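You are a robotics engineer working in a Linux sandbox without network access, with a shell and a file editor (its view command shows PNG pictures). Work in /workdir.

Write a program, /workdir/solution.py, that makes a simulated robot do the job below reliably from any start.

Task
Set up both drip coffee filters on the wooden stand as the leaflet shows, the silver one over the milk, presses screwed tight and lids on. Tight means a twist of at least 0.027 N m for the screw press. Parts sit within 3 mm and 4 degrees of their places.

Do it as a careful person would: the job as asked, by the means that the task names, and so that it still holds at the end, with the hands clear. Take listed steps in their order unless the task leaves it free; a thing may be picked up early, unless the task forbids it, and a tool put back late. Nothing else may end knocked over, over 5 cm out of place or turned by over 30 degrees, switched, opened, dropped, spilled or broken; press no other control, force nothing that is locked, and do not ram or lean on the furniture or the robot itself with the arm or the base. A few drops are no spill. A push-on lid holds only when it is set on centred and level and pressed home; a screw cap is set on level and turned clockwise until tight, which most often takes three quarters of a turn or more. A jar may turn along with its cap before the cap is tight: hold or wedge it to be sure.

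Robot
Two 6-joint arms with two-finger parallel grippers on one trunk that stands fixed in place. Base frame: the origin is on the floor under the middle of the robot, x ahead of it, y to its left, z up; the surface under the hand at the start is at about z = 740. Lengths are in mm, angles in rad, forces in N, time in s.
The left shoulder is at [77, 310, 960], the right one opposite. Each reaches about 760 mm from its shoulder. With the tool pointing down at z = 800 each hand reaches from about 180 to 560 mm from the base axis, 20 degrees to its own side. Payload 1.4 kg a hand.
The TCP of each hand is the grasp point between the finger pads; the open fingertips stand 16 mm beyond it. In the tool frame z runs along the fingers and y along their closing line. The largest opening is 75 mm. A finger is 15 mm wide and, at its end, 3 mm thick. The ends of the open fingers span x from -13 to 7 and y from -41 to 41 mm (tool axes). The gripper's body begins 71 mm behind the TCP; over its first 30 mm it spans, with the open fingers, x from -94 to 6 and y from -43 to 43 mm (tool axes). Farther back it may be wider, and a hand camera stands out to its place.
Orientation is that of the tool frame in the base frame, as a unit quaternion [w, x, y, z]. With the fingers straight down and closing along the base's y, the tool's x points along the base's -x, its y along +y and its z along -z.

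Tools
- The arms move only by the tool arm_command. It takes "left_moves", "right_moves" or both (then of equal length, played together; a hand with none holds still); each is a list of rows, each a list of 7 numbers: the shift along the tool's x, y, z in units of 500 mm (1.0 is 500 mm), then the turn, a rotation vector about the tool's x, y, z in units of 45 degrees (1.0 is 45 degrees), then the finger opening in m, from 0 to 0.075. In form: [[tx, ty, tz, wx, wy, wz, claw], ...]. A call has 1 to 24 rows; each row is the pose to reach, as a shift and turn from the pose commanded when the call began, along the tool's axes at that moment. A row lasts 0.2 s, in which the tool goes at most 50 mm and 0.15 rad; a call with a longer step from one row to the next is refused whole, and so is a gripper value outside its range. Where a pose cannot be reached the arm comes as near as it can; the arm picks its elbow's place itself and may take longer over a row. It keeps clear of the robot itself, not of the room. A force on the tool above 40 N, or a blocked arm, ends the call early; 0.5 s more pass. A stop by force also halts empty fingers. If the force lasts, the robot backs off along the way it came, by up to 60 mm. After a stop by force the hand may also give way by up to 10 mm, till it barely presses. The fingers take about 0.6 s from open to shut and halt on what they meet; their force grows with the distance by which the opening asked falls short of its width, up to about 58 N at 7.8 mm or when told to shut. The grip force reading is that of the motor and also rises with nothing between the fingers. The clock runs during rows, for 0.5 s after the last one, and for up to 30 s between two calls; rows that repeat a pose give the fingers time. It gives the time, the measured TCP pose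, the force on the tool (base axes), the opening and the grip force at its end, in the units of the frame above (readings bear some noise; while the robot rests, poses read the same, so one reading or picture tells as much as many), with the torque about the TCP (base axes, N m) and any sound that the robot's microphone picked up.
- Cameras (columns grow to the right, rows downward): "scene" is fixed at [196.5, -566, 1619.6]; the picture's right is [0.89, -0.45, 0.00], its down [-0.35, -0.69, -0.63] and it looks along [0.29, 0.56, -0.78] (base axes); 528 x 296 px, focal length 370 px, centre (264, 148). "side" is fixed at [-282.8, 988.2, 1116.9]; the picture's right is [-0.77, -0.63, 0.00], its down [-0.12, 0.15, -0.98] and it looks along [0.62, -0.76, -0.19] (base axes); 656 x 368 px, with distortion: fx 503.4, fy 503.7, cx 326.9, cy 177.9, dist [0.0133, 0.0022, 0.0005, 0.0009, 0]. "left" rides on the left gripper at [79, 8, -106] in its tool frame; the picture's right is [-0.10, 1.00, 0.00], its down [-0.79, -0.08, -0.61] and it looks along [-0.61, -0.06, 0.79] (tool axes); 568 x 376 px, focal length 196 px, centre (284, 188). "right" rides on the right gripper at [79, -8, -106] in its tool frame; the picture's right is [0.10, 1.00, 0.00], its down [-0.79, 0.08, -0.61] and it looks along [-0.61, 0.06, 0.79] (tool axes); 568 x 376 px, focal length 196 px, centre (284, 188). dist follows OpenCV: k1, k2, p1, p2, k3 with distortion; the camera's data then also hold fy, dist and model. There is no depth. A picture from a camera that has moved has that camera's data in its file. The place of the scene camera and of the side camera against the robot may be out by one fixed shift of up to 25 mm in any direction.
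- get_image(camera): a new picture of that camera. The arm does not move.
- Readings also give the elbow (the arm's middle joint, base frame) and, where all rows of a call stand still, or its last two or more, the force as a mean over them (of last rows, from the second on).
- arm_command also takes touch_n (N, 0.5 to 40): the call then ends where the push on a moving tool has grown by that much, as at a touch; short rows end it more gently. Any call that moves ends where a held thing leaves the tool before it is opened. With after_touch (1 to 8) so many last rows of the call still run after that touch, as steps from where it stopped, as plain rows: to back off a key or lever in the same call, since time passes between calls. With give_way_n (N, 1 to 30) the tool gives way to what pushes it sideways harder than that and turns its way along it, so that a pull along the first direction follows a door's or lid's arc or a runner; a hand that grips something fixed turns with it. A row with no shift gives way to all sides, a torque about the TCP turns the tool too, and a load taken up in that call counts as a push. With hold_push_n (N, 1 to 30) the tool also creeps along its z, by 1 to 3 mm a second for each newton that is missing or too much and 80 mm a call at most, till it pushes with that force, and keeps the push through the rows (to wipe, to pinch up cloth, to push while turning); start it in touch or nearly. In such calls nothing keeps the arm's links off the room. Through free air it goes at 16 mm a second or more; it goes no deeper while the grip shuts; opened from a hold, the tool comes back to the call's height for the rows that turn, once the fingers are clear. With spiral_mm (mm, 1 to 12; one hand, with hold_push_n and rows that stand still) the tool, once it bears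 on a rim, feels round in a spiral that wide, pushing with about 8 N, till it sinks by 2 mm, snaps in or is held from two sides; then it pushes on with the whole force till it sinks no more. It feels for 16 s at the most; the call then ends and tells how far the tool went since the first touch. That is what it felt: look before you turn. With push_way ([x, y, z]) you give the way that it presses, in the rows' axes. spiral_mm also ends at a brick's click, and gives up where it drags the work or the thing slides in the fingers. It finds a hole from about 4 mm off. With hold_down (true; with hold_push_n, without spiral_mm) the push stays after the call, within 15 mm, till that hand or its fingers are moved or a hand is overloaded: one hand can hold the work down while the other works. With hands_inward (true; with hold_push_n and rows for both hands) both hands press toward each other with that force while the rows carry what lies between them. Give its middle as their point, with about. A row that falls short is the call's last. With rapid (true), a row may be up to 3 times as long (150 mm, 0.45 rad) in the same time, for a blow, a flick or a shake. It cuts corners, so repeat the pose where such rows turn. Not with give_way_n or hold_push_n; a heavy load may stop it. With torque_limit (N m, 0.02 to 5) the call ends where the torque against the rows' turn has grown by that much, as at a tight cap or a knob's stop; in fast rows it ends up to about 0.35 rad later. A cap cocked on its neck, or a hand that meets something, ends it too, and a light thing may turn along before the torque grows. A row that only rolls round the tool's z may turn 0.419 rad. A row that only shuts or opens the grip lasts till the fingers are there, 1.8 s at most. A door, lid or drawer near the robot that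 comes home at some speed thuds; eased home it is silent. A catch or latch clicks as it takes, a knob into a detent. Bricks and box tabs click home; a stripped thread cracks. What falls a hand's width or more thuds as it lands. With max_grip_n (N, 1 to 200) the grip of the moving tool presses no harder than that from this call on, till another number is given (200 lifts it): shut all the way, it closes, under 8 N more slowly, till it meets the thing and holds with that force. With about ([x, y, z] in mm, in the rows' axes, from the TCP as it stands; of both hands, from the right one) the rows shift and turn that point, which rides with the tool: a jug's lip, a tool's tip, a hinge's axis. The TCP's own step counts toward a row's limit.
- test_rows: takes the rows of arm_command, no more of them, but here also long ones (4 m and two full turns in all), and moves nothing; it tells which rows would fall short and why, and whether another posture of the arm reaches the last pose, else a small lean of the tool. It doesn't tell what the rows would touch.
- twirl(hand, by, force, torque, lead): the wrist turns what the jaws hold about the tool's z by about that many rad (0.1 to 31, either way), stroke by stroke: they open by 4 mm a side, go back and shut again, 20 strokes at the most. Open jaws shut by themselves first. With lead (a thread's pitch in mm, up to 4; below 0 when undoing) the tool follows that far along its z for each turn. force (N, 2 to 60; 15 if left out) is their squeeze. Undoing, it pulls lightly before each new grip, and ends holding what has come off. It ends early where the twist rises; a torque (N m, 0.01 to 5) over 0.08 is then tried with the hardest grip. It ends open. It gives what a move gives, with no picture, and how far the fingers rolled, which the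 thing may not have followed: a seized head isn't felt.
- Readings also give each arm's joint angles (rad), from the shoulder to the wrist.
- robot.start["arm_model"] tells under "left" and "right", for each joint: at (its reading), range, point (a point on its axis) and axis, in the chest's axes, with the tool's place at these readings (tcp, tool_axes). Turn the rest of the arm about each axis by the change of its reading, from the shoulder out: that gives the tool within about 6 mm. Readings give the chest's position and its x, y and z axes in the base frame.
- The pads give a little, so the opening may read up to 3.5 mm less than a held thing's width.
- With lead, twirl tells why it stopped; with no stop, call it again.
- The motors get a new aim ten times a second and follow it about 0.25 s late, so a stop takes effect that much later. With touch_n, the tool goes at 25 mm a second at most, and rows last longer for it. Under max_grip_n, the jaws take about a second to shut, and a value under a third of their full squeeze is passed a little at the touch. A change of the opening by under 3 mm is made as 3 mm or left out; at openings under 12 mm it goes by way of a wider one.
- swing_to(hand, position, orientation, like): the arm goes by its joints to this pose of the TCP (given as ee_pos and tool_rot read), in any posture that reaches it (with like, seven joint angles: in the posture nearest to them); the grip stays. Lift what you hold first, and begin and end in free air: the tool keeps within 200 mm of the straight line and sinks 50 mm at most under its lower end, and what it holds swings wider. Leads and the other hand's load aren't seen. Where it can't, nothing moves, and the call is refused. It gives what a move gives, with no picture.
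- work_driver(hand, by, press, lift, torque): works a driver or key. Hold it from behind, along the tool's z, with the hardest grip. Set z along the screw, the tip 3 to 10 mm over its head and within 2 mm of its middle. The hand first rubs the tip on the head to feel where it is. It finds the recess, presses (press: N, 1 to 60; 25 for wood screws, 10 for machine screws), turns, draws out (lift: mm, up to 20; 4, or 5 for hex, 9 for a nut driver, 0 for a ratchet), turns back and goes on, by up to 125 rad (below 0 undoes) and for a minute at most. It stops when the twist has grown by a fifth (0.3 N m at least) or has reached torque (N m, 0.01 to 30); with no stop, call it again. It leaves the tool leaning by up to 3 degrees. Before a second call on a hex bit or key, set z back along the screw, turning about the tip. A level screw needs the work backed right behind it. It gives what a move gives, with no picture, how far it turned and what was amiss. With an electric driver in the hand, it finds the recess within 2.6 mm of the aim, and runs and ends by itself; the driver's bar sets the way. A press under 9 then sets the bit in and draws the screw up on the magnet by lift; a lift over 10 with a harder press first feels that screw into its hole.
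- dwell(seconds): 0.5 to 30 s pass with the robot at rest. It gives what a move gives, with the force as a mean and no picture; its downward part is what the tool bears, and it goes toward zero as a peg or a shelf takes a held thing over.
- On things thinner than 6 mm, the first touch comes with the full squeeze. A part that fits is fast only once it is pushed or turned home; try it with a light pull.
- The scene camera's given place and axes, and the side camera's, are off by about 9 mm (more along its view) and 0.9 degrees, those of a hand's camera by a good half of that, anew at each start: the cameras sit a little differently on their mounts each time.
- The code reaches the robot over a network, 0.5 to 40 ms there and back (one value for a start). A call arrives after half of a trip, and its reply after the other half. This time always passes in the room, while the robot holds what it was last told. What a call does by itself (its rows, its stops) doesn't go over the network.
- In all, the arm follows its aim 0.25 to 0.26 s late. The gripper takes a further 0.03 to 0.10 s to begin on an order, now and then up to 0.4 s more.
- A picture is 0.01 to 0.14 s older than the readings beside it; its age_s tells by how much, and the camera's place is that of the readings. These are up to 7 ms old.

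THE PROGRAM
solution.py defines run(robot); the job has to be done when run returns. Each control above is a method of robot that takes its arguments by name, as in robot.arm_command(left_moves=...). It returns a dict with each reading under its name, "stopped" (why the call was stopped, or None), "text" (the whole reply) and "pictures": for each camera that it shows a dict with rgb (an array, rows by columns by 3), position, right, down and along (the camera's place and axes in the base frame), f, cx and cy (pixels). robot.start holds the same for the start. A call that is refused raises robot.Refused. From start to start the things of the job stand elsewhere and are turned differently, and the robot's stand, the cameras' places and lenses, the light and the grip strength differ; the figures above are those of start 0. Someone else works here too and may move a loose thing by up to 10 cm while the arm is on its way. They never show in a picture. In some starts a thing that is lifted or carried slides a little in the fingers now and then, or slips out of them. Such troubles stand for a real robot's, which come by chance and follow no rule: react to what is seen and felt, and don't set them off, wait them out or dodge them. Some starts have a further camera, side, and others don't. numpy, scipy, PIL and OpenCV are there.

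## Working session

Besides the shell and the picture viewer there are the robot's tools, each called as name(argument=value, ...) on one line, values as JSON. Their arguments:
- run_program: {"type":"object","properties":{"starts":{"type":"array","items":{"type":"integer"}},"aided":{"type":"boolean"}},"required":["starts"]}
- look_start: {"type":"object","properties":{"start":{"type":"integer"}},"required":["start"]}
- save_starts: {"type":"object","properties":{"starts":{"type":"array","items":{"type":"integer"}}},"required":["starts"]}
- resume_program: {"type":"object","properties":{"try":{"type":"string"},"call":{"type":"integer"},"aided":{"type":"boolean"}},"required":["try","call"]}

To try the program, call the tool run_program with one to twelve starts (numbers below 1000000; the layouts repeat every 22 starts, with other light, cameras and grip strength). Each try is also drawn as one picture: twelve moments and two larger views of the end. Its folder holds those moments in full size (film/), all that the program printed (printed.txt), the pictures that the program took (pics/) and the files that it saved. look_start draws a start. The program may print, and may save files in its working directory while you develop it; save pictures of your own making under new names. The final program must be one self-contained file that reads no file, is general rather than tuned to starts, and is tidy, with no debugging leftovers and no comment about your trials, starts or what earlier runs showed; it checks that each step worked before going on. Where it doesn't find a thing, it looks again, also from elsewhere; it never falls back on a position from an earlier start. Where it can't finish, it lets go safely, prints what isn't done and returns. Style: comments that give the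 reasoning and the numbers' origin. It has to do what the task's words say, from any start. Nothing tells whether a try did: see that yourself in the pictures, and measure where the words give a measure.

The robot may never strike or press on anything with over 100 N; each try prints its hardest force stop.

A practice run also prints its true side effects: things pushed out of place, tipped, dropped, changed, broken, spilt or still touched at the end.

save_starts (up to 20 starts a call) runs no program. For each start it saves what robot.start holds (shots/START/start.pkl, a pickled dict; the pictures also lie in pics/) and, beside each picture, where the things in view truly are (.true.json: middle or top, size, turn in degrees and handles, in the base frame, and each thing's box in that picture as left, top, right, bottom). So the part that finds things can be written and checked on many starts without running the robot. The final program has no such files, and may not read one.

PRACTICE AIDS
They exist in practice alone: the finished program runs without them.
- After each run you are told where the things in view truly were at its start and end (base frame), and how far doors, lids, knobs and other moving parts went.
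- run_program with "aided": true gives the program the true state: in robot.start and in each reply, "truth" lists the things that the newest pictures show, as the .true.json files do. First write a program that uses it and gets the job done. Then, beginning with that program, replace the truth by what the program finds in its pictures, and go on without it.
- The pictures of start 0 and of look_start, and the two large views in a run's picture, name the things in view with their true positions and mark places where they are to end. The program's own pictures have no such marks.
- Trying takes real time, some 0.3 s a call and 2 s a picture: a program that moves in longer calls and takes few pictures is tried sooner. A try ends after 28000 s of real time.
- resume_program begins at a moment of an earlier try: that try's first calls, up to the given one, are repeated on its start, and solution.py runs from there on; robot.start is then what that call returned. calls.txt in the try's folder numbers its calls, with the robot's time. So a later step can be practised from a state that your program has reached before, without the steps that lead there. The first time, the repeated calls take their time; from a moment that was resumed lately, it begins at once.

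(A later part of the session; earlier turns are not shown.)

```bash
cd /workdir; cat src/c_vision.py src/d_arm.py
```

```text
class Hand:
    """How one arm and its camera truly lie against their readings."""

    def __init__(self, start, name):
        self.name, self.chain = name, Chain(start, name)
        self.side = 1 if name == "left" else -1
        position, tool = self.chain.forward(np.array(start["arm_model"][name]["at"])[JOINTS])[:2]
        eye, look = camera_of(start["pictures"][name])
        self.mount = (eye - position) @ tool, tool.T @ look
        self.mount_shift = np.zeros(3)
        self.error = Unknown([0.006] * 3 + [0.05] * 3 + [15] * 3 + [0.5] * 3 + [0.006] * 3 + [0.015] * 2)
        self.play = np.zeros(6)

    def footing(self):
        turn, shoulder = rot([*self.error.value[15:], 0]), self.chain.points[0]
        return turn, self.error.value[6:9] + shoulder - turn @ shoulder

    def forward(self, q):
        turn, shift = self.footing()
        position, tool, points, axes = self.chain.forward(q + self.error.value[:6])
        return turn @ position + shift, turn @ tool, points @ turn.T + shift, axes @ turn.T

    def inverse(self, position, tool, **limits):
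        turn, shift = self.footing()
        return self.chain.inverse((position - shift) @ turn, turn.T @ tool, **limits) - self.error.value[:6]

    def camera(self, position, tool):
        value = self.error.value
        return position + tool @ (self.mount[0] + self.mount_shift + value[9:12]), tool @ rot(value[12:15]) @ self.mount[1]


def camera_of(picture):
    axes = np.array([picture["right"], picture["down"], picture["along"]], float)
    return np.array(picture["position"], float), nearest_rotation(axes.T)


def sample(image, pixels):
    flat = (pixels.reshape(-1, 2) - 0.5).astype(np.float32)
    # remap takes at most 32767 rows or columns.
    padded = np.vstack([flat, np.zeros((256 - len(flat) % 256, 2), np.float32)]).reshape(-1, 256, 2)
    values = cv2.remap(image, padded, None, cv2.INTER_LINEAR, borderMode=cv2.BORDER_REPLICATE)
    return values.reshape(padded.shape[0] * 256, -1)[:len(flat)].reshape(pixels.shape[:-1] + (values[0, 0].size,))


class View:
    def __init__(self, hand, picture, opening):
        self.hand, self.opening = hand, opening
        self.focal, self.centre = picture["f"], np.array([picture["cx"], picture["cy"]])
        self.image = cv2.GaussianBlur(picture["rgb"].astype(np.float32), (0, 0), 0.6)
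        eye, look = camera_of(picture)
        tool = look @ hand.mount[1].T
        self.q = hand.chain.inverse(eye - tool @ hand.mount[0], tool) + hand.play
        self.error = Unknown([0.003, 0.002, 0.002, 0.003, 0.003, 0.003])
        self.others = []
        self.update()
        self.mask_hand()

    def update(self):
        self.position, self.tool, points, axes = self.hand.forward(self.q + self.error.value)
        self.eye, self.look = self.hand.camera(self.position, self.tool)
        self.joint_twists = turns(points, axes)
        self.hand_twists = np.vstack([self.joint_twists, slides(np.eye(3)), slides(self.tool.T),
                                      turns(self.eye, self.tool.T), turns(points[0], np.eye(3)[:2])])

    def mask_hand(self):
        self.free, self.field = np.ones(self.image.shape[:2], np.uint8), None
        for hull in (PALM_HULL, on_finger(FINGER_HULL, 1, self.opening), on_finger(FINGER_HULL, -1, self.opening)):
            pixels = self.project(self.position + hull @ self.tool.T)[0]
            cv2.fillConvexPoly(self.free, cv2.convexHull(pixels.astype(np.int32)), 0)
        self.free = cv2.erode(self.free, np.ones((7, 7), np.uint8), borderValue=0)

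    def project(self, points):
        local = (points - self.eye) @ self.look
        depth = np.maximum(local[..., 2], 1)
        return local[..., :2] / depth[..., None] * self.focal + self.centre, depth

    def ground(self, pixels, height):
        rays = np.hstack([(pixels - self.centre) / self.focal, np.ones((len(pixels), 1))]) @ self.look.T
        return self.eye + rays * ((height - self.eye[2]) / np.minimum(rays[:, 2], -1e-6))[:, None]

    def shows(self, pixels):
        index = np.clip(pixels, 0, np.array(self.free.shape[::-1]) - 1).astype(int)
        return self.free[index[..., 1], index[..., 0]] > 0

    def colours(self, points):
        pixels = self.project(points)[0]
        return sample(self.image, pixels), self.shows(pixels)

    def normals(self, points, tangents):
        pixels, depth = self.project(points)
        along = unit(self.project(points + 0.1 * tangents)[0] - pixels)
        return pixels, along[..., ::-1] * [1, -1], depth

    def find_edges(self, pixels, normals, reach):
        steps = np.arange(-reach - 1, reach + 1.1, 0.5)
        lines = pixels[:, None] + normals[:, None] * steps[:, None]
        profile = sum(sample(self.image, lines + normals[:, None, ::-1] * [k, -k]) for k in (-1, 0, 1)) / 3
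        slope = norm(profile[:, 2:] - profile[:, :-2])
        before, here, after, steps = slope[:, :-2], slope[:, 1:-1], slope[:, 2:], steps[2:-2]
        merit = ((here > before) & (here >= after)) * np.sqrt(here) * np.exp(-(steps / reach) ** 2)
        best = np.arange(len(pixels)), merit.argmax(1)
        bend = np.minimum(before[best] - 2 * here[best] + after[best], -1e-6)
        offset = steps[best[1]] + 0.25 * (before[best] - after[best]) / bend
        strength = np.where(merit[best] > 0, here[best], 0)
        return pixels + normals * np.where(strength > 0, offset, 0)[:, None], strength ** 2 / (strength ** 2 + 8 ** 2)

    def directions(self, blur, others):
        """The direction of the edge near each pixel as a doubled angle, scaled by how sure it is, and the mask."""
        if self.field is None:
            across, down = (cv2.Sobel(self.image, cv2.CV_32F, *way, scale=1 / 8) for way in ((1, 0), (0, 1)))
            xx, yy, xy = (across * across).sum(2), (down * down).sum(2), (across * down).sum(2)
            sure = self.free / (xx + yy + 6 ** 2)
            self.field = np.dstack([(yy - xx) * sure, -2 * xy * sure, self.free])
        field = self.field.copy()
        for other in others:
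            pixels, depth = self.project(other.edges(self.eye, 8)[0])
            if depth.min() > 20:
                hull = cv2.convexHull(pixels.astype(np.int32))
                cv2.fillConvexPoly(field, hull, 0)
                cv2.polylines(field, [hull], True, 0, 3)
        return cv2.GaussianBlur(field, (0, 0), blur)

    def misfit(self, points, targets, normals):
        pixels, depth = self.project(points)
        inward = -((pixels - self.centre) * normals).sum(1, keepdims=True)
        pull = np.hstack([normals * self.focal, inward]) @ self.look.T / depth[:, None]
        return ((pixels - targets) * normals).sum(1), np.hstack([pull, np.cross(points, pull)])


def visible(view, thing, others):
    """The points of the thing's edges that the view can show, in the thing's own axes, their pixels and normals."""
    points, tangents = thing.edges(view.eye, 3.5 * norm(view.eye - thing.position) / view.focal)
    pixels, normals, _ = view.normals(points, tangents)
    keep = view.shows(pixels)
    for other in [*others, *view.others]:
        if keep.any() and other.may_hide(view.eye, thing):
            keep &= ~other.hides(view.eye, points)
    return (points[keep] - thing.position) @ thing.turn, pixels[keep], normals[keep]


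def match(view, thing, others, reach):
    local, pixels, normals = visible(view, thing, others)
    targets, weights = view.find_edges(pixels, normals, reach)
    return local, targets, normals, weights


def adjust(matches, owners, scales):
    """Gauss-Newton steps on the owners' errors. An edge that misses by over scale pixels counts less and less."""
    unknowns = [owner.error for owner in owners]
    ends = np.cumsum([len(unknown.value) for unknown in unknowns])
    where = {owner: np.arange(end - len(owner.error.value), end) for owner, end in zip(owners, ends)}
    stiffness = 1 / np.maximum(np.concatenate([unknown.spread for unknown in unknowns]), 1e-5) ** 2
    for scale in scales:
        normal = np.diag(stiffness)
        gradient = stiffness * np.concatenate([unknown.value for unknown in unknowns])
        for view, thing, local, targets, normals, weights in matches:
            miss, wrench = view.misfit(thing.position + local @ thing.turn.T, targets, normals)
            weights = weights / (1 + (miss / scale) ** 2) / (2 * min(scale, 1)) ** 2
            moves = {thing: thing.twists(), view: -view.joint_twists, view.hand: -view.hand_twists}
            index = np.concatenate([where[owner] for owner in moves if owner in where])
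            jacobian = wrench @ np.vstack([moves[owner] for owner in moves if owner in where]).T
            normal[np.ix_(index, index)] += (jacobian.T * weights) @ jacobian
            gradient[index] += jacobian.T @ (weights * miss)
        step = np.linalg.solve(normal, -gradient)
        for owner in owners:
            owner.error.value += step[where[owner]]
        for view in {found[0] for found in matches}:
            view.update()


def fit(views, things, reaches, others=(), also=(), still=False):
    """Draw the things' edges onto the pictures' edges, looking fewer pixels aside each round."""
    for reach in reaches:
        matches = [(view, thing, *match(view, thing, [*things, *others], reach)) for view in views for thing in things]
        matches = [found for found in matches if len(found[2])]
        adjust(matches, [*things, *also], [0.2 + reach / 6] * (0 if still else 3))
    for thing in things:
        thing.agreement, thing.points_seen = 0.0, sum(len(found[2]) for found in matches if found[1] is thing)
    for view, thing, local, targets, normals, weights in matches:
        miss = view.misfit(thing.position + local @ thing.turn.T, targets, normals)[0]
        thing.agreement += (weights * np.exp(-miss ** 2 / 2)).sum() / thing.points_seen


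def register(view, things, others, owners, span=14):
    """Slide the things' whole outline over the picture to where it fits best, and let the owners' errors follow.

    A rim has look-alikes a few pixels away, which would catch a search that begins edge by edge."""
    outlines = [visible(view, thing, [*things, *others]) for thing in things]
    pixels, normals = (np.vstack([found[k] for found in outlines]) for k in (1, 2))
    shifts = grid(*[np.arange(-span, span + 1.0)] * 2)
    seen = sample(view.directions(1.0, ()), pixels + shifts[:, None])
    # Points that crowd share their weight, or else a rim seen edge-on would cling to any straight line behind it.
    weights = 1 / np.exp(-(norm(pixels[:, None] - pixels) / 4) ** 2).sum(1)
    scores = (seen[..., 0] * (normals[:, 1] ** 2 - normals[:, 0] ** 2) - 2 * seen[..., 1] * normals.prod(1)) @ weights
    shift = shifts[(scores - 0.05 * weights.sum() * (norm(shifts) / 10) ** 2).argmax()]
    adjust([(view, thing, local, pixels + shift, normals, np.ones(len(local)))
            for thing, (local, pixels, normals) in zip(things, outlines)], owners, (30, 30))


def likeness(views, shape, positions, axes, blur, others=()):
    """For each of many poses, how well the pictures' edges run along the shape's: about 0 by chance, 1 at best."""
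    total = np.zeros((2, len(positions), len(outline(shape, 100, 10))))
    for view in views:
        frames, distances = toward(view.eye, positions, axes)
        field, size = view.directions(blur, others), norm(view.eye - positions.mean(0)) / view.focal
        pieces = outline(shape, max(np.median(distances), 50), max(4 * size, 5))
        local = np.vstack(pieces).astype(np.float32)
        means = np.repeat(np.diag([1 / len(piece) for piece in pieces]), [len(piece) for piece in pieces], 0)
        frames, origins = (frames.transpose(0, 2, 1) @ view.look).astype(np.float32), (positions - view.eye) @ view.look
        for first in range(0, len(positions), 1000):
            some = slice(first, first + 1000)
            points = local[:, :3] @ frames[some] + origins[some, None].astype(np.float32)
            tangents = local[:, 3:] @ frames[some]
            flat = points[..., :2] / np.maximum(points[..., 2:], 1)
            along = (tangents[..., :2] - flat * tangents[..., 2:]).view(np.complex64)[..., 0]
            seen = sample(field, flat * np.float32(view.focal) + view.centre.astype(np.float32))
            doubled = along * along / (abs(along) ** 2 + 1e-9)
            total[:, some] += np.array([seen[..., 0] * doubled.real + seen[..., 1] * doubled.imag, seen[..., 2]]) @ means
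    # Each rim and wall counts alike, and by the root of its score, so that one long straight edge can't carry a shape.
    weights = total[1] + 0.1 * len(views)
    scores = np.maximum(total[0] / weights, 0)
    weights *= np.sqrt([len(piece) for piece in pieces])
    return (np.sqrt(scores) * weights).sum(1) / weights.sum(1)


def fit_camera_mount(views):
    """Shift the camera on its mount till the fingers' outline lies where these pictures, all with one opening, have it."""
    hand = views[0].hand
    # The fingers are dark in every picture, the background in few.
    merged = copy.copy(views[0])
    merged.image = np.sort([view.image.max(2) for view in views], 0)[-2]
    edges = finger_edges(merged.opening)
    points, tangents = merged.position + edges[:, :3] @ merged.tool.T, edges[:, 3:] @ merged.tool.T

    def outline_from(shift):
        return merged.normals(points - merged.tool @ shift, tangents)[:2]

    def contrast(shift):
        pixels, normals = outline_from(shift)
        return abs(sample(merged.image, pixels + 2 * normals) - sample(merged.image, pixels - 2 * normals)).sum()

    shift = np.array(max(itertools.product(np.arange(-18, 19, 3.0), repeat=3), key=contrast))
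    for reach in (5, 3, 2, 2):
        pixels, normals = outline_from(shift)
        targets, weights = merged.find_edges(pixels, normals, reach)
        miss, wrench = merged.misfit(points - merged.tool @ shift, targets, normals)
        weights = np.sqrt(weights / (1 + (miss / (reach / 4)) ** 2))
        shift += np.linalg.lstsq(wrench[:, :3] @ merged.tool * weights[:, None], miss * weights, rcond=None)[0]
    hand.mount_shift = shift
    for view in views:
        view.update()
        view.mask_hand()


class Trouble(Exception):
    """A step went wrong in a way that a fresh look and another go may mend."""


class Stopped(Trouble):
    """The robot ended a move early."""


OPEN = 75.0
ELBOW = np.array([0.33, 2.72])
STIFFNESS = np.array([80, 80, 80, 10, 10, 10]) * 1000.0
FRICTION = np.array([3.6, 4.5, 5.5, 4.6, 5.0, 5.0]) / 1000
PLAY = np.array([2.2, 0, 0, 0.4, 0.7, 0.4]) / 1000
FRICTION_PER_REACH = np.array([0, 0.018, 0, 0, 0, 0]) / 1000


def between(start, end, shares):
    turn = rotvec(end[1] @ start[1].T)
    return [(start[0] + (end[0] - start[0]) * share, rot(turn * share) @ start[1]) for share in shares]


def gap(start, end):
    """The way between two poses in mm, with a turn counted at the 300 mm from the fingertips to the wrist."""
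    return max(norm(end[0] - start[0]), 300 * norm(rotvec(end[1] @ start[1].T)))


def eased(count):
    share = np.arange(1, count + 1) / count
    return share / 2 + (1 - np.cos(np.pi * share)) / 4


class Arm(Hand):
    def __init__(self, robot, name):
        super().__init__(robot.start, name)
        self.robot, self.reading = robot, robot.start
        self.command = self.q
        self.rest = np.array([270.0, 450 * self.side, 960]), facing(0, 10)
        self.opening = OPEN
        self.lift = 0.0
        self.droop = np.zeros(6)
        self.trim = np.zeros(6)
        self.held = self.hold = self.grasp = None

    def read(self, key):
        return np.array(self.reading[f"{self.name}_{key}"])

    @property
    def motors(self):
        return self.read("joint angles")[JOINTS]

    @property
    def q(self):
        return self.motors + self.play

    @property
    def pose(self):
        return self.forward(self.q + self.trim)[:2]

    @property
    def parked(self):
        return norm(self.pose[0] - self.rest[0]) < 40

    def bearing(self, point):
        x, y, _ = point - self.chain.points[0]
        return np.degrees(np.arctan2(y, x))

    def reaches(self, pose, margin=0.06):
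        q = self.inverse(*pose)
        inside = (q > self.chain.low + margin).all() and (q < self.chain.high - margin).all()
        return inside and ELBOW[0] + 2 * margin < q[2] < ELBOW[1] - margin

    def joints_for(self, pose):
        """The readings at which the hand comes nearest to this pose."""
        q = np.clip(self.inverse(*pose, bend=ELBOW), self.chain.low + 0.01, self.chain.high - 0.01)
        if gap(self.forward(q), pose) > 50:
            raise Trouble(f"the {self.name} arm can't reach {pose[0].round()}")
        return q - self.trim

    def send(self, commands, turned_at=None, **limits):
        links = self.q if turned_at is None else turned_at
        for first in range(0, len(commands), 24):
            origin, axes = self.chain.forward(self.command)[:2]
            poses = [self.chain.forward(q)[:2] for q in commands[first:first + 24]]
            rows = [[*((p - origin) @ axes / 500).tolist(), *(rotvec(axes.T @ r) / (np.pi / 4)).tolist(),
                     self.opening / 1000] for p, r in poses]
            self.reading = self.robot.arm_command(**{self.name + "_moves": rows}, **limits)
            self.command = commands[first:first + 24][-1]
            self.play = np.clip(links - self.motors, -PLAY, PLAY)
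            # The motors trail their command by 0.1 rad at the most, unless the robot has cut a row short.
            if self.reading["stopped"] or abs(self.command - self.motors).max() > 0.14:
                self.command, self.lift = self.motors, 0.0
                raise Stopped(f"the {self.name} arm was stopped: {self.reading['stopped'] or 'it fell short'}")

    def start_afresh(self):
        """Rows count from the robot's last command, which a stop leaves unknown. A swing on the spot sets it anew."""
        command = self.motors
        self.reading = self.robot.swing_to(hand=self.name, position=self.read("ee_pos").tolist(),
                                           orientation=self.read("tool_rot").tolist(),
                                           like=self.read("joint angles").tolist())
        self.command, self.droop = command, np.zeros(6)

    def balance(self, q, lift):
        """The command that holds these joint angles while the hand bears this many N, and the friction about it."""
        position, _, points, axes = self.forward(q)
        torque = np.cross(axes, position - points)[:, 2] * lift
        return q + self.droop + torque / STIFFNESS, FRICTION + FRICTION_PER_REACH * norm((points[3] - points[0])[:2])

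    def follow(self, poses, lift=None, free=True, **limits):
        lifts = np.linspace(self.lift, self.lift if lift is None else lift, len(poses) + 1)[1:]
        commands, last, way, run = [self.command], self.q, np.zeros(6), np.zeros(6)
        for pose, self.lift in zip(poses, lifts):
            q = self.joints_for(pose)
            moves = abs(q - last) > 0.0009
            run = np.where(moves & (np.sign(q - last) != way), 0, run) + moves * abs(q - last)
            way, last = np.where(moves, np.sign(q - last), way), np.where(moves, q, last)
            centre, friction = self.balance(q, self.lift)
            command = centre + np.where(way, way * (friction + PLAY), -self.play)
            rows = int(gap(self.chain.forward(commands[-1]), self.chain.forward(command)) / 42) + 1
            commands += list(np.linspace(commands[-1], command, rows + 1)[1:])
        self.send(commands[1:] + commands[-1:], last - way * run, **limits)
        if free:
            self.droop += (q - self.q) * np.interp(run, [0.003, 0.005, 0.2], [0, 0.25, 0.5])

    def move(self, *stops, speed=30.0, **how):
        poses = [self.pose]
        for stop in stops:
            rows = gap(poses[-1], stop) / speed
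            poses += between(poses[-1], stop, eased(int(rows + 2.5)))
        self.follow(poses[1:], **how)

    def nudge(self, point, way):
        """Shift this point of the hand by a small level way with the wrist alone, whose steps are the finest."""
        q = self.q + self.trim
        points, axes = self.forward(q)[2:]
        step = np.zeros(6)
        step[3:5] = np.linalg.solve(np.cross(axes, point - points)[3:5, :2].T, way[:2])
        self.follow([self.forward(q + step * share)[:2] for share in (0.6, 1)], free=False)

    def grip(self, opening, **limits):
        self.send([self.balance(self.motors, self.lift)[0]])
        self.opening = opening
        self.send([self.command], **limits)

    def grips(self, shape):
        return abs(self.read("grip_width") - shape.grip_width) < 3.5

    def look(self):
        picture = self.robot.get_image(camera=self.name)["pictures"][self.name]
        return View(self, picture, float(self.read("grip_width")))
```

```bash
cd /workdir; cat src/e_finding.py src/f_planning.py
```

```text
def brown_patch(view):
    """The ground points of the largest patch of the stand's brown in the middle of the table."""
    red, green, blue = cv2.blur(view.image, (3, 3)).transpose(2, 0, 1) + 1
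    brown = (red > 1.24 * green) & (red < 2.2 * green) & (green < 1.65 * blue) & (red > 50) & (view.free > 0)
    brown = cv2.morphologyEx(brown.astype(np.uint8), cv2.MORPH_OPEN, np.ones((5, 5), np.uint8))
    patches = [view.ground(contour[:, 0] + 0.5, (TABLE + STAND_TOP) / 2)[:, :2].astype(np.float32)
               for contour in cv2.findContours(brown, cv2.RETR_EXTERNAL, cv2.CHAIN_APPROX_NONE)[0]]
    patches = [patch for patch in patches if norm(patch - [500, 0]).max() < 380]
    return max(patches, key=cv2.contourArea, default=None)


def sight_stand(view):
    """The stand as this one view alone has it, or None."""
    patch = brown_patch(view)
    if patch is None:
        return None
    centre, sides, angle = cv2.minAreaRect(patch)
    if not (190 < max(sides) < 310 and 100 < min(sides) < 190):
        return None
    stand = Stand(centre, np.radians(angle + 90 * (sides[1] > sides[0])))
    stand.loosen([20, 20, 20, 0.06, 0.06, 0.1])
    fit([view], [stand], (10, 8, 5, 3, 2))
    return stand if stand.agreement > 0.6 else None


def calibrate(views, hands):
    """Find the stand, and with it, as a target of known size, the errors of these hands."""
    sightings = [(view, stand) for view in views for stand in [sight_stand(view)] if stand]
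    if len(sightings) < 2 or any(sum(view.hand is hand for view, _ in sightings) < 2 for hand in hands):
        return None
    heading = sightings[0][1].turn[:, 0]
    stand = Stand(np.median([seen.position[:2] for _, seen in sightings], 0), np.arctan2(heading[1], heading[0]))
    stand.loosen([50, 50, 0, 0, 0, 0.3])
    matches = []
    for view, seen in sightings:
        local, *found = match(view, seen, [], 2)
        matches.append((view, stand, local if seen.turn[:, 0] @ heading > 0 else local * [-1, -1, 1], *found))
    adjust(matches, [stand, *hands, *dict(sightings)], (30, 30, 10, 3, 1, 1))
    for view in views:
        view.update()
    fit(views, [stand], (6, 4, 2), also=[*hands, *views])
    return stand


LEANS = np.array([UP] + [rot(UP * way) @ rot([0.28, 0, 0]) @ UP for way in np.radians(np.arange(0, 360, 30))])


def settle_on(views, part, positions, axes, others):
    """Move the part to the likeliest of these poses and refine that. Gives how sure that find is, 0 to 1."""
    best = likeness(views, part.shape, positions, axes, 1.2, others).argmax()
    part.put(positions[best], leaning(axes[best]), [5, 5, 3, 0.1, 0.1, 0])
    fit(views, [part], (4, 2), others)
    return part.agreement * likeness(views, part.shape, part.position[None], part.axis[None], 0.7, others)[0]


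def candidates(views, shape, stand, known, clutter):
    """The likeliest places for this shape on the views' side of the table, upright or leaning off a board."""
    hand = views[0].hand
    places = grid(np.arange(220, 740, 4), hand.side * np.arange(-40, 560, 4), [BOARD - 2])
    places = places[norm((places - hand.chain.points[0])[:, :2]) < REACH]
    places[stand.distance(places) < 0, 2] = STAND_TOP
    for thing in known + clutter:
        places = places[thing.distance(places + 10 * UP) > 0]
    scores = likeness(views, shape, places, np.tile(UP, (len(places), 1)), 1.3, known)
    for _ in range(5):
        place = places[scores.argmax()]
        scores[norm(places - place) < 30] = -1
        part = Part("", shape)
        sureness = settle_on(views, part, *poses_round(shape, place), known)
        middle = part.position + part.axis * shape.height / 2
        if norm((middle - hand.chain.points[0])[:2]) < REACH and all(
                thing.distance(part.position + 10 * UP) > 0 for thing in known + clutter):
            yield sureness, part, silverness(views, part)


def poses_round(shape, place):
    """The feet and axes of a part that stands or leans near this place."""
    near = grid(*[np.linspace(-1, 1, 9) * (6 + shape.height / 8)] * 2, [0])
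    axes = np.repeat(LEANS, len(near), 0)
    return place + np.tile(near, (len(LEANS), 1)) - (axes - UP) * [1, 1, 0] * shape.height / 2, axes


REACH = 690.0


def silverness(views, part):
    """Above 0 for what belongs to the silver filter. The presses are alike, so the left one does."""
    if part.shape is PRESS:
        return part.position[1]
    ratios = []
    for view in views:
        frame = toward(view.eye, part.position, part.axis)[0]
        spots = [[6, 0, 22], [25, 0, 14]] if part.shape is GLASS else [[10, y, part.shape.height / 3] for y in (-12, 12)]
        (first, second), shown = view.colours(part.position + np.array(spots) @ frame.T)
        if shown.all() and part.shape is GLASS:
            # Milk is a lit surface 22 mm up over a shaded wall (1.5 times as bright); an empty glass is nearly even.
            ratios.append(first.sum() / second.sum() / 1.33)
        elif shown.all():
            # Red paint gives 3 times as much red as green, steel about as much.
            ratios.append(1.8 * (first[1] + second[1]) / (first[0] + second[0]))
    return np.median(ratios) - 1 if ratios else 0.0


def find_trug(views):
    """The blue trug as two boxes, its rim and the washing heaped in it, or none."""
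    cells = grid(np.arange(250, 850, 4), np.arange(-850, 850, 4), [TRUG_RIM])
    shown, blue = np.zeros((2, len(cells)))
    for view in views:
        colours, seen = view.colours(cells)
        shown += seen
        blue += seen & (colours[:, 2] > 1.25 * colours[:, 0]) & (colours[:, 1] > colours[:, 0])
    points = cells[(shown >= 3) & (blue == shown)]
    if len(points) < 200:
        return []
    centre, sides, angle = cv2.minAreaRect(points[norm(points - np.median(points, 0)) < 260, :2].astype(np.float32))
    # The near walls look blue at rim height too, so that box is only a first guess, to be fitted to the rim's edges.
    near, trugs = [view for view in views if norm(view.eye[:2] - centre) < 550], []
    for shift in grid([-25, 0, 25], [-25, 0, 25]):
        trugs.append(Trug(centre + shift, np.radians(angle + 90 * (sides[1] > sides[0])), TRUG_HALF, TRUG_RIM))
        trugs[-1].loosen([30, 30, 0, 0, 0, 0.2])
        fit(near, trugs[-1:], (14, 10, 6, 4, 2))
    trug = max(trugs, key=lambda trug: trug.agreement)
    return [Box(trug.position[:2], np.arctan2(*trug.turn[1::-1, 0]), TRUG_HALF + margin, top)
            for margin, top in ((8, TRUG_RIM), (-20, TRUG_RIM + 35))]


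TRUG_HALF = np.array([150, 117.5])
TRUG_RIM = 825.0


def find_parts(views, missing, stand, known, clutter):
    """Search for these parts. What is found is blanked out for the rest. Gives those that weren't found."""
    known, lost = list(known), []
    for shape in (SAUCER, LID, CHAMBER, PRESS, GLASS):
        wanted = [part for part in missing if part.shape is shape]
        if not wanted:
            continue
        pool = [entry for hand in {view.hand for view in views}
                for entry in candidates([view for view in views if view.hand is hand], shape, stand, known, clutter)]
        finds = []
        for sureness, seen, silver in sorted(pool, key=lambda entry: -entry[0]):
            if sureness > shape.sure and all(norm(seen.position - other.position) > 40 for _, other in finds):
                finds.append((silver, seen))
        note("pool", shape.name, sorted([round(float(e[0]), 2) for e in pool])[::-1][:4], [round(float(f[0]), 2) for f in finds[:2]])
        finds = sorted(finds[:len(wanted)], key=lambda find: -find[0])
        if len(finds) < len(wanted):
            lost += wanted
            continue
        for part, (_, seen) in zip(wanted, finds):
            part.put(seen.position, seen.turn, [5, 5, 3, 0.1, 0.1, 0])
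            known.append(part)
    return lost


PAD = np.array([2.5, 0.0, 11.0])
CRUISE = BOARD + GLASS.height + 10
CARRY = STAND_TOP + 25
SINK = 5.0
TILTS = range(10, 76, 5)


def planned_hold(shape, tilt):
    """A hold is the part's foot and its axis in the tool frame. This one has the pads on the axis at grip height."""
    axis = facing(0, tilt)[2]
    return PAD - axis * shape.grip_height, axis


def upright(axis):
    """A held part's own axes in the tool frame: ahead, along the jaws' closing line, and up its axis."""
    across = unit([0, 1, 0] - axis[1] * axis)
    return np.array([np.cross(across, axis), across, axis]).T


def stance(hold, position, axis, yaw):
    """The tool's pose that has a part held so at this position and along this axis, the hand headed along yaw."""
    tool = leaning(axis) @ rot(UP * np.radians(yaw)) @ upright(hold[1]).T
    return position - tool @ hold[0], tool


def raised(pose, height):
    return pose[0] + UP * height, pose[1]


def backed(pose, distance):
    """Drawn back halfway between straight up and along the fingers, which lifts the low camera as it goes."""
    return pose[0] + unit(UP - pose[1][:, 2]) * distance, pose[1]


def part_balls(shape, hold):
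    foot, axis = hold
    radius = max(wall[0] for wall in shape.walls)
    ring = arc(radius, 0, 0, 2 * np.pi, 12)[:, :3] @ leaning(axis).T
    return np.hstack([foot + np.vstack([ring, np.zeros(3)]), np.ones((13, 1))])


def clearances(poses, balls, obstacles, floor=BOARD):
    """For each pose, how near these balls of the hand come to the obstacles and, all but the fingers, to the floor."""
    points = np.array([position + balls[:, :3] @ tool.T for position, tool in poses])
    nearest = np.where(balls[:, 3] > 0, points[..., 2] - floor, np.inf)
    for obstacle in obstacles:
        nearest = np.minimum(nearest, obstacle.distance(points))
    return (nearest - balls[:, 3]).min(1)


def strain(arm, poses, balls, obstacles, floor=BOARD):
    """What speaks against working through these poses: 0 is easy, 10 tight, infinity out of the question."""
    if not all(map(arm.reaches, poses)):
        return np.inf
    room = clearances(poses, balls, obstacles, floor).min()
    if room < 0:
        return np.inf
    return max(16 - room, 0) ** 2 / 10 + 25 * max(1.2 - arm.inverse(*poses[0])[2], 0)


def best_heading(arm, shape, hold, position, axis, obstacles, hover):
    """The strain and the yaw of the easiest way to have the part there, come down to it by hover mm, and draw back."""
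    balls, options = hand_balls(shape.opening), []
    for aside in range(-80, 81, 10):
        yaw = arm.bearing(position) + aside
        pose = stance(hold, position, axis, yaw)
        poses = [pose, raised(pose, hover), backed(pose, 35), backed(pose, 75)]
        tilt = np.degrees(np.arccos(-pose[1][2, 2]))
        liking = abs(aside) / 30 + abs(tilt - 28) / 15 + max(tilt - 50, 0) / 5
        options.append((strain(arm, poses, balls, obstacles, min(BOARD, position[2])) + liking, yaw))
    return min(options)


def route(arm, goal, obstacles):
    """The stops of the lowest way to the goal, up, across and down, that keeps 25 mm clear once it is under way."""
    start, balls = arm.pose, hand_balls(max(arm.opening, arm.read("grip_width")))
    if arm.held:
        balls = np.vstack([balls, part_balls(arm.held.shape, arm.hold)])

    def lifted(pose, height):
        """The pose raised to that height, and drawn in toward the shoulder as far as the arm needs for that."""
        inward = unit((arm.chain.points[0] - pose[0]) * [1, 1, 0])
        options = [(pose[0] + UP * (height - pose[0][2]) + inward * way, pose[1]) for way in range(0, 161, 8)]
        return pose if height <= pose[0][2] else next(filter(arm.reaches, options), options[0])

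    def along(stops):
        return [start] + [pose for a, b in zip(stops, stops[1:])
                          for pose in between(a, b, np.linspace(0, 1, int(gap(a, b) / 15) + 2)[1:])]

    def reachable(poses):
        return all(arm.reaches(pose, margin=0.02) or gap(start, pose) < 20 for pose in poses)

    lowest = (CARRY if arm.held else CRUISE) - min((balls[:, :3] @ tool[2] - balls[:, 3]).min() for _, tool in (start, goal))
    options = []
    for height in np.arange(lowest, 1081, 10):
        ends = [lifted(start, height), lifted(goal, height)]
        stops = [start, *ends, goal]
        if reachable(ends) and not reachable(along(ends)[1:]):
            # Where the straight line runs into a joint's end, go across by the joints.
            stops[1:3] = [arm.forward(q)[:2] for q in np.linspace(*(arm.inverse(*end) for end in ends), 6)]
        poses = along(stops)
        if reachable(poses[1:]):
            room, points = clearances(poses, balls, obstacles, TABLE), np.array([pose[0] for pose in poses])
            wanted = np.minimum(room[0] + 0.4 * norm(points - start[0]), room[-1] + 0.4 * norm(points - goal[0]))
            shortfall = (np.minimum(wanted, 25) - room).max()
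            options.append((shortfall + (height - lowest) / 30, [b for a, b in zip(stops, stops[1:]) if gap(a, b) > 1]))
            if shortfall <= 1:
                break
    if not options:
        raise Trouble(f"the {arm.name} arm has no way to {goal[0].round()}")
    note("route", round(min(option[0] for option in options)), len(options))
    return min(options, key=lambda option: option[0])[1] or [goal]


def about(pose, point, angle):
    """The pose swung by this many degrees round the vertical through the point."""
    turn = rot(UP * np.radians(angle))
    return point + turn @ (pose[0] - point), turn @ pose[1]


def swung(start, end):
    """The degrees round the vertical from one pose to the other."""
    return np.degrees(rotvec(end[1] @ start[1].T)[2])


def widest_stroke(arm, tilt, position, obstacles):
    """The degrees through which the hand can turn a press at this position in one go, and the yaw to begin at."""
    yaws = arm.bearing(position) + np.arange(90, -91, -5)
    poses = [stance(planned_hold(PRESS, tilt), position, UP, yaw) for yaw in yaws]
    rooms = clearances([raised(pose, -SINK) for pose in poses], hand_balls(PRESS.opening), obstacles)
    best, run = (0, 0.0), []
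    for yaw, pose, room in zip(yaws, poses, rooms):
        fits = room > 10 and arm.reaches(pose) and arm.reaches(backed(pose, 45)) and arm.inverse(*pose)[2] > 0.65
        run = run + [yaw] if fits else []
        best = max(best, (run[0] - yaw, run[0])) if run else best
    return best
```

```bash
cd /workdir; sed -n 1,300p src/g_job.py
```

```text
SURVEY = np.array([(400, 330, 960, 0, 25), (380, 530, 950, 0, 22), (440, 420, 920, -25, 25), (500, 320, 920, 0, 35),
                   (430, 330, 910, 5, 10), (440, 170, 920, 30, 25), (470, 200, 920, -5, 35), (390, 140, 910, -50, 15),
                   (470, 70, 920, -10, 42), (400, 170, 940, -75, 25)])
SURVEY_SHIFTS = [(0, 0, 0, 0, 0), (-110, 20, 0, 0, -10), (-30, 40, 30, -10, -5)]
LEVELS = (GLASS, SAUCER, CHAMBER, PRESS, LID)
SQUEEZE = 22.0
AIMS = np.array([(-0.6, 0), (-2, 0), (1.2, 0), (-0.6, 1.2), (-0.6, -1.2), (3, 0), (-3.5, 0)])
PUSH = 10.0
TWIST = 0.045
SUNK = 2.0
HOLD = np.array([1.5, 1, 3, 0.01, 0.08, 0])
MOST_TURNS = 12
MOST_STEPS = 40
MOST_SETBACKS = 8


class Lost(Trouble):
    """A thing isn't where it was last seen."""


class Job:
    def __init__(self, robot):
        self.robot = robot
        self.arms = [Arm(robot, name) for name in ("left", "right")]
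        self.stand, self.clutter = None, []
        self.parts = [Part(f"{colour} filter's {shape.name}", shape) for shape in LEVELS for colour in ("silver", "red")]
        for index, part in enumerate(self.parts):
            part.side = 1 - 2 * (index % 2)
            if part.shape is not GLASS:
                part.below = self.parts[index - (4 if part.shape is LID else 2)]

    def things(self, but=None):
        return [thing for thing in (self.stand, *self.parts) if thing and thing is not but]

    def obstacles(self, part=None, at=None):
        """All that the hand must keep off, which the part in work and the stack that stands at this place are not."""
        return self.clutter + [thing for thing in self.things(part) if at is None or thing is self.stand
                               or norm((thing.position - at)[:2]) > 30]

    def stack(self, side):
        return [part for part in self.parts if part.seated and part.side == side]

    def seat(self, part):
        recess = self.stand.recess(part.side)
        if part.below is None:
            return recess
        under = part.below.position
        aside = (recess - under) * [1, 1, 0]
        return under + aside * min(0.5, 0.5 / (norm(aside) + 1e-6)) + UP * part.shape.rise

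    def look_round(self, shift):
        """Pictures of the table by both hands, from above all that stands on it."""
        lowest, views = max(part.position[2] + part.shape.height for part in self.parts) + 50, []
        self.park()
        for arm in self.arms:
            own, arm.opening = [], OPEN
            with contextlib.suppress(self.robot.Refused):
                arm.start_afresh()
            for x, y, z, yaw, tilt in SURVEY + shift:
                pose = np.array([x, y * arm.side, max(z, lowest)]), facing(yaw * arm.side, tilt)
                if arm.reaches(pose):
                    arm.move(pose)
                    own.append(arm.look())
            arm.move(arm.rest)
            if not arm.mount_shift.any():
                own.insert(0, View(arm, self.robot.start["pictures"][arm.name], OPEN))
                fit_camera_mount(own)
            views += own
        return views

    def find_stand(self, views, hands):
        """Make sure of the stand, or else search for it. What stands on it is taken to have gone along."""
        if self.stand:
            self.stand.loosen([4, 4, 0, 0, 0, 0.02])
            fit(views, [self.stand], (4, 3, 2), self.parts, also=views)
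            note("stand", round(self.stand.agreement, 2))
            if self.stand.agreement > 0.55:
                return True
        stand = calibrate(views, hands)
        if stand is None:
            return False
        # Side 1 is the left one, or once work has begun, the one that was.
        if stand.turn[:, 0] @ (self.stand.turn[:, 0] if self.stand else [0, 1, 0]) < 0:
            stand.put(stand.position, rot(UP * np.pi) @ stand.turn, [20, 20, 0, 0, 0, 0.1])
        self.stand, self.clutter = stand, find_trug(views)
        for part in self.parts:
            if part.seated:
                part.put(self.seat(part), np.eye(3), np.zeros(6))
        return True

    def survey(self):
        """Find the stand, see what stands on it, and find all other parts. The first time, calibrate the arms too."""
        hands, shifts = [] if self.stand else self.arms, list(SURVEY_SHIFTS)
        views = self.look_round(shifts.pop(0))
        while not self.find_stand(views, hands):
            if not shifts:
                raise Trouble("the stand wasn't found")
            views += self.look_round(shifts.pop(0))
        placed = self.inspect_stacks()
        loose = [part for part in self.parts if part not in placed]
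        # The recesses look like parts, so the stand is blanked out at first, and searched only if something is missing.
        missing = find_parts(views, loose, self.stand, [self.stand, *placed], self.clutter)
        while missing and shifts:
            views += self.look_round(shifts.pop(0))
            known = [part for part in self.parts if part not in missing]
            missing = find_parts(views, missing, self.stand, known, self.clutter)
        # What is still missing may be hidden by a part that is taken before it.
        loose = [part for part in loose if part not in missing]
        for part in self.parts:
            part.found = part not in missing
        for part in loose:
            if part.lean < 5 and abs(part.position[2] - BOARD) < 4:
                part.put([*part.position[:2], BOARD], np.eye(3), [5, 5, 0.5, 0.002, 0.002, 0])
        fit(views, [self.stand, *loose], (3, 2), placed, also=hands + views)
        note("surveyed", self)

    def park(self, but=None):
        for arm in self.arms:
            if arm is not but and not arm.parked:
                arm.trim = np.zeros(6)
                arm.move(*route(arm, arm.rest, self.obstacles(arm.held)), speed=32)

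    def travel(self, arm, goal, opening=None):
        self.park(but=arm)
        arm.trim = np.zeros(6)
        stops = route(arm, goal, self.obstacles(arm.held))
        arm.opening = arm.opening if opening is None else opening
        arm.move(*stops, speed=22 if arm.held else 32)

    def plan(self, part):
        """The arm and the tilt to take the part with."""
        seat, shape, options = self.seat(part), part.shape, []
        for arm in self.arms:
            for tilt in TILTS:
                hold = planned_hold(shape, tilt)
                take = best_heading(arm, shape, hold, part.position, part.axis, self.obstacles(part, part.position), 20)
                give = best_heading(arm, shape, hold, seat, UP, self.obstacles(part, seat), shape.entry + 15)
                options.append((take[0], 1.5 * give[0], arm, tilt, take[1]))
        direct = min(options, key=lambda option: option[0] + option[1])
        take, give = (min(options, key=lambda option: option[k]) for k in (0, 1))
        note("plan", part.name, [(round(o[0], 1), round(o[1], 1), o[2].name, o[3]) for o in (direct, take, give)])
        if not np.isfinite(take[0] + give[1]):
            raise Trouble(f"the {part.name} is out of reach")
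        if direct[0] + direct[1] <= take[0] + give[1] + 8:
            return (*direct[2:], None)
        for cost, _, arm, tilt, yaw in sorted(options, key=lambda option: option[0]):
            spot = self.free_spot(part, [(arm, planned_hold(shape, tilt)), (give[2], planned_hold(shape, give[3]))])
            if spot is not None and np.isfinite(cost):
                return arm, tilt, yaw, spot
        raise Trouble(f"there is no room to set the {part.name} down")

    def free_spot(self, part, holds):
        """A place on the bare table in front of the boards where each of these arms can have the part, held so."""
        spots, options = grid(np.arange(290, 361, 35), np.arange(-240, 241, 40), [TABLE]), []
        for obstacle in self.obstacles(part):
            spots = spots[obstacle.distance(spots + 10 * UP) > 55]
        for spot in spots:
            cost = sum(best_heading(arm, part.shape, hold, spot, UP, self.obstacles(part), 20)[0] for arm, hold in holds)
            options.append((cost + norm(spot - part.position) / 200, tuple(spot)))
        cost, spot = min(options, default=(np.inf, None))
        note("spot", round(cost, 1), spot)
        return np.array(spot) if np.isfinite(cost) else None

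    def sight(self, arm, part, views, prior):
        """Look at a part that the hand is coming up to, and trim the arm's readings to match."""
        view, others = arm.look(), self.things(part)
        views.append(view)
        view.error = Unknown(2 * view.error.spread)
        view.error.value += arm.trim
        view.update()
        register(view, [part], others, [view])
        last = part.position, part.turn
        part.put(*prior, [2, 2, 1.5, 0.03, 0.03, 0])
        part.start_at(*last)
        fit(views, [part], (3, 2, 2), others, also=views)
        arm.trim = view.error.value + view.q - arm.q
        fit([view], [part], (2,), others, still=True)
        note("sight", arm, part)
        if part.agreement < (0.45 if len(views) == 1 else 0.35):
            raise Lost(f"the {part.name} isn't where it was")

    def pick(self, arm, part, tilt, yaw):
        shape, views, prior = part.shape, [], (part.position, part.turn)
        hold, aside = planned_hold(shape, tilt), np.zeros(3)

        def grasp(shift=0):
            return stance(hold, part.position + shift, part.axis, yaw)

        self.travel(arm, backed(grasp(), 75), shape.opening)
        self.sight(arm, part, views, prior)
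        arm.move(backed(grasp(), 22), speed=15)
        self.sight(arm, part, views, prior)
        for _ in range(5):
            arm.move(grasp(aside), speed=8)
            self.sight(arm, part, views, prior)
            miss = arm.pose[0] - grasp()[0]
            note("grasp miss", miss)
            if abs(miss @ part.axis) < shape.leeway[1] and norm(np.cross(miss, part.axis)) < shape.leeway[0]:
                break
            aside = np.clip(aside - 0.6 * miss, -4, 4)
            arm.move(backed(grasp(), 8), speed=8)
        else:
            raise Trouble(f"the fingers didn't come to the {part.name}")
        position, tool = arm.pose
        arm.grip(0, max_grip_n=SQUEEZE)
        note("width", arm.read("grip_width"), arm.read("gripper_force"))
        if not arm.grips(shape):
            raise Trouble(f"the {part.name} isn't between the pads")
        arm.held = part
        arm.hold = arm.grasp = ((part.position - position) @ tool) * [1, 0, 1], part.axis @ tool
        arm.move(raised(arm.pose, 20), speed=8, lift=shape.weight)
        self.measure_hold(arm, arm.look())

    def measure_hold(self, arm, view):
        part, (foot, axis) = arm.held, arm.hold
        if not arm.grips(part.shape):
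            raise Trouble(f"the {part.name} has left the hand")
        others, finds = [part.below] if part.below and part.below.seated else [], []

        def in_view(foot, axis):
            return view.position + view.tool @ foot, view.tool @ upright(axis)

        # The part may have slid or swung between the pads, so the search widens till it fits well.
        for search in ("as it was", "slid", "swung"):
            prior = in_view(*arm.grasp)
            part.put(*prior, HOLD * (3 if finds else 1), prior[1], part.shape.grip_height)
            part.start_at(*in_view(foot, axis))
            if search == "slid":
                register(view, [part], others, [part], span=18)
            if search == "swung":
                moves = grid(np.arange(-0.6, 0.61, 0.05), np.arange(-6, 30, 2), np.arange(-8, 9, 2))
                feet, axes = np.array([(PAD + turn @ (foot - PAD - axis * slide) + [ahead, 0, 0], turn @ axis)
                                       for swing, slide, ahead in moves for turn in [rot([0, swing, 0])]]).swapaxes(0, 1)
                best = likeness([view], part.shape, view.position + feet @ view.tool.T, axes @ view.tool.T, 1.2).argmax()
                part.start_at(*in_view(feet[best], axes[best]))
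            fit([view], [part], (4, 3, 2, 2) if search == "as it was" else (3, 2, 2), others)
            finds.append((part.agreement - 0.03 * len(finds), part.position, part.turn))
            if part.agreement > 0.72:
                break
        part.agreement, position, turn = max(finds, key=lambda find: find[0])
        part.put(position, turn, np.zeros(6))
        note("hold", arm, part)
        if part.agreement < 0.4:
            raise Trouble(f"the {part.name} isn't to be seen in the hand")
        arm.hold = (part.position - view.position) @ view.tool, part.axis @ view.tool
        arm.grasp = arm.grasp if position is finds[0][1] else arm.hold
        view.others = [copy.copy(part)]

    def sight_stack(self, arm, view, side, extra=()):
        """Fit what stands on this side of the stand, and trim the arm's readings to match."""
        stack = [part for part in self.stack(side) if part.shape is not PRESS]
        view.error = Unknown(2 * view.error.spread)
        view.error.value += arm.trim
        view.update()
        self.stand.loosen(np.zeros(6))
        for part in stack:
            part.loosen([1, 1, 0, 0, 0, 0])
        seen = [self.stand, *stack, *extra]
        others = [thing for thing in self.things(arm.held) if thing not in seen]
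        register(view, seen, others, [view])
        if len(stack) > 1 and not extra:
            # Each part has 1.5 mm of play in the one below, and the top one's adds up.
            stack[-1].loosen([2.5, 2.5, 0, 0, 0, 0])
            register(view, stack[-1:], others + seen[:-1], stack[-1:], span=7)
        fit([view], seen, (3, 2, 2), others, also=[view])
        arm.trim = view.error.value + view.q - arm.q
        if (stack or [self.stand])[-1].agreement < 0.4:
            raise Lost(f"the {(stack or [self.stand])[-1].name} isn't where it was")
        return seen

    def sight_seat(self, arm):
        """Look at the held part and the stack under it. Gives the way from the part's foot to its seat."""
        part, view = arm.held, arm.look()
        self.measure_hold(arm, view)
        seen = self.sight_stack(arm, view, part.side)
        part.put(view.position + view.tool @ arm.hold[0], leaning(view.tool @ arm.hold[1]), np.zeros(6))
        note("seat", arm, part, self.seat(part) - part.position, seen)
        return self.seat(part) - part.position

    def place(self, arm):
        part, shape = arm.held, arm.held.shape
        deep = shape.entry - 8 if shape is PRESS else 0
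        cost, yaw = best_heading(arm, shape, arm.hold, self.seat(part), UP, self.obstacles(part, self.seat(part)),
                                 shape.entry + 15)
        if not np.isfinite(cost):
            raise Trouble(f"held as it is, the {part.name} can't be brought to its seat")

        def over(height, aim=0):
            return stance(arm.hold, self.seat(part) + aim + UP * height, UP, yaw)

        self.travel(arm, over(shape.entry + 26))
        self.sight_seat(arm)
        for aim in AIMS @ rot(UP * np.radians(yaw))[:, :2].T:
            arm.move(over(shape.entry + 4, aim), speed=6)
            way = self.sight_seat(arm) + aim
            for _ in range(6):
                if 1.0 < norm(way[:2]) < 5:
                    arm.nudge(part.position, way)
```

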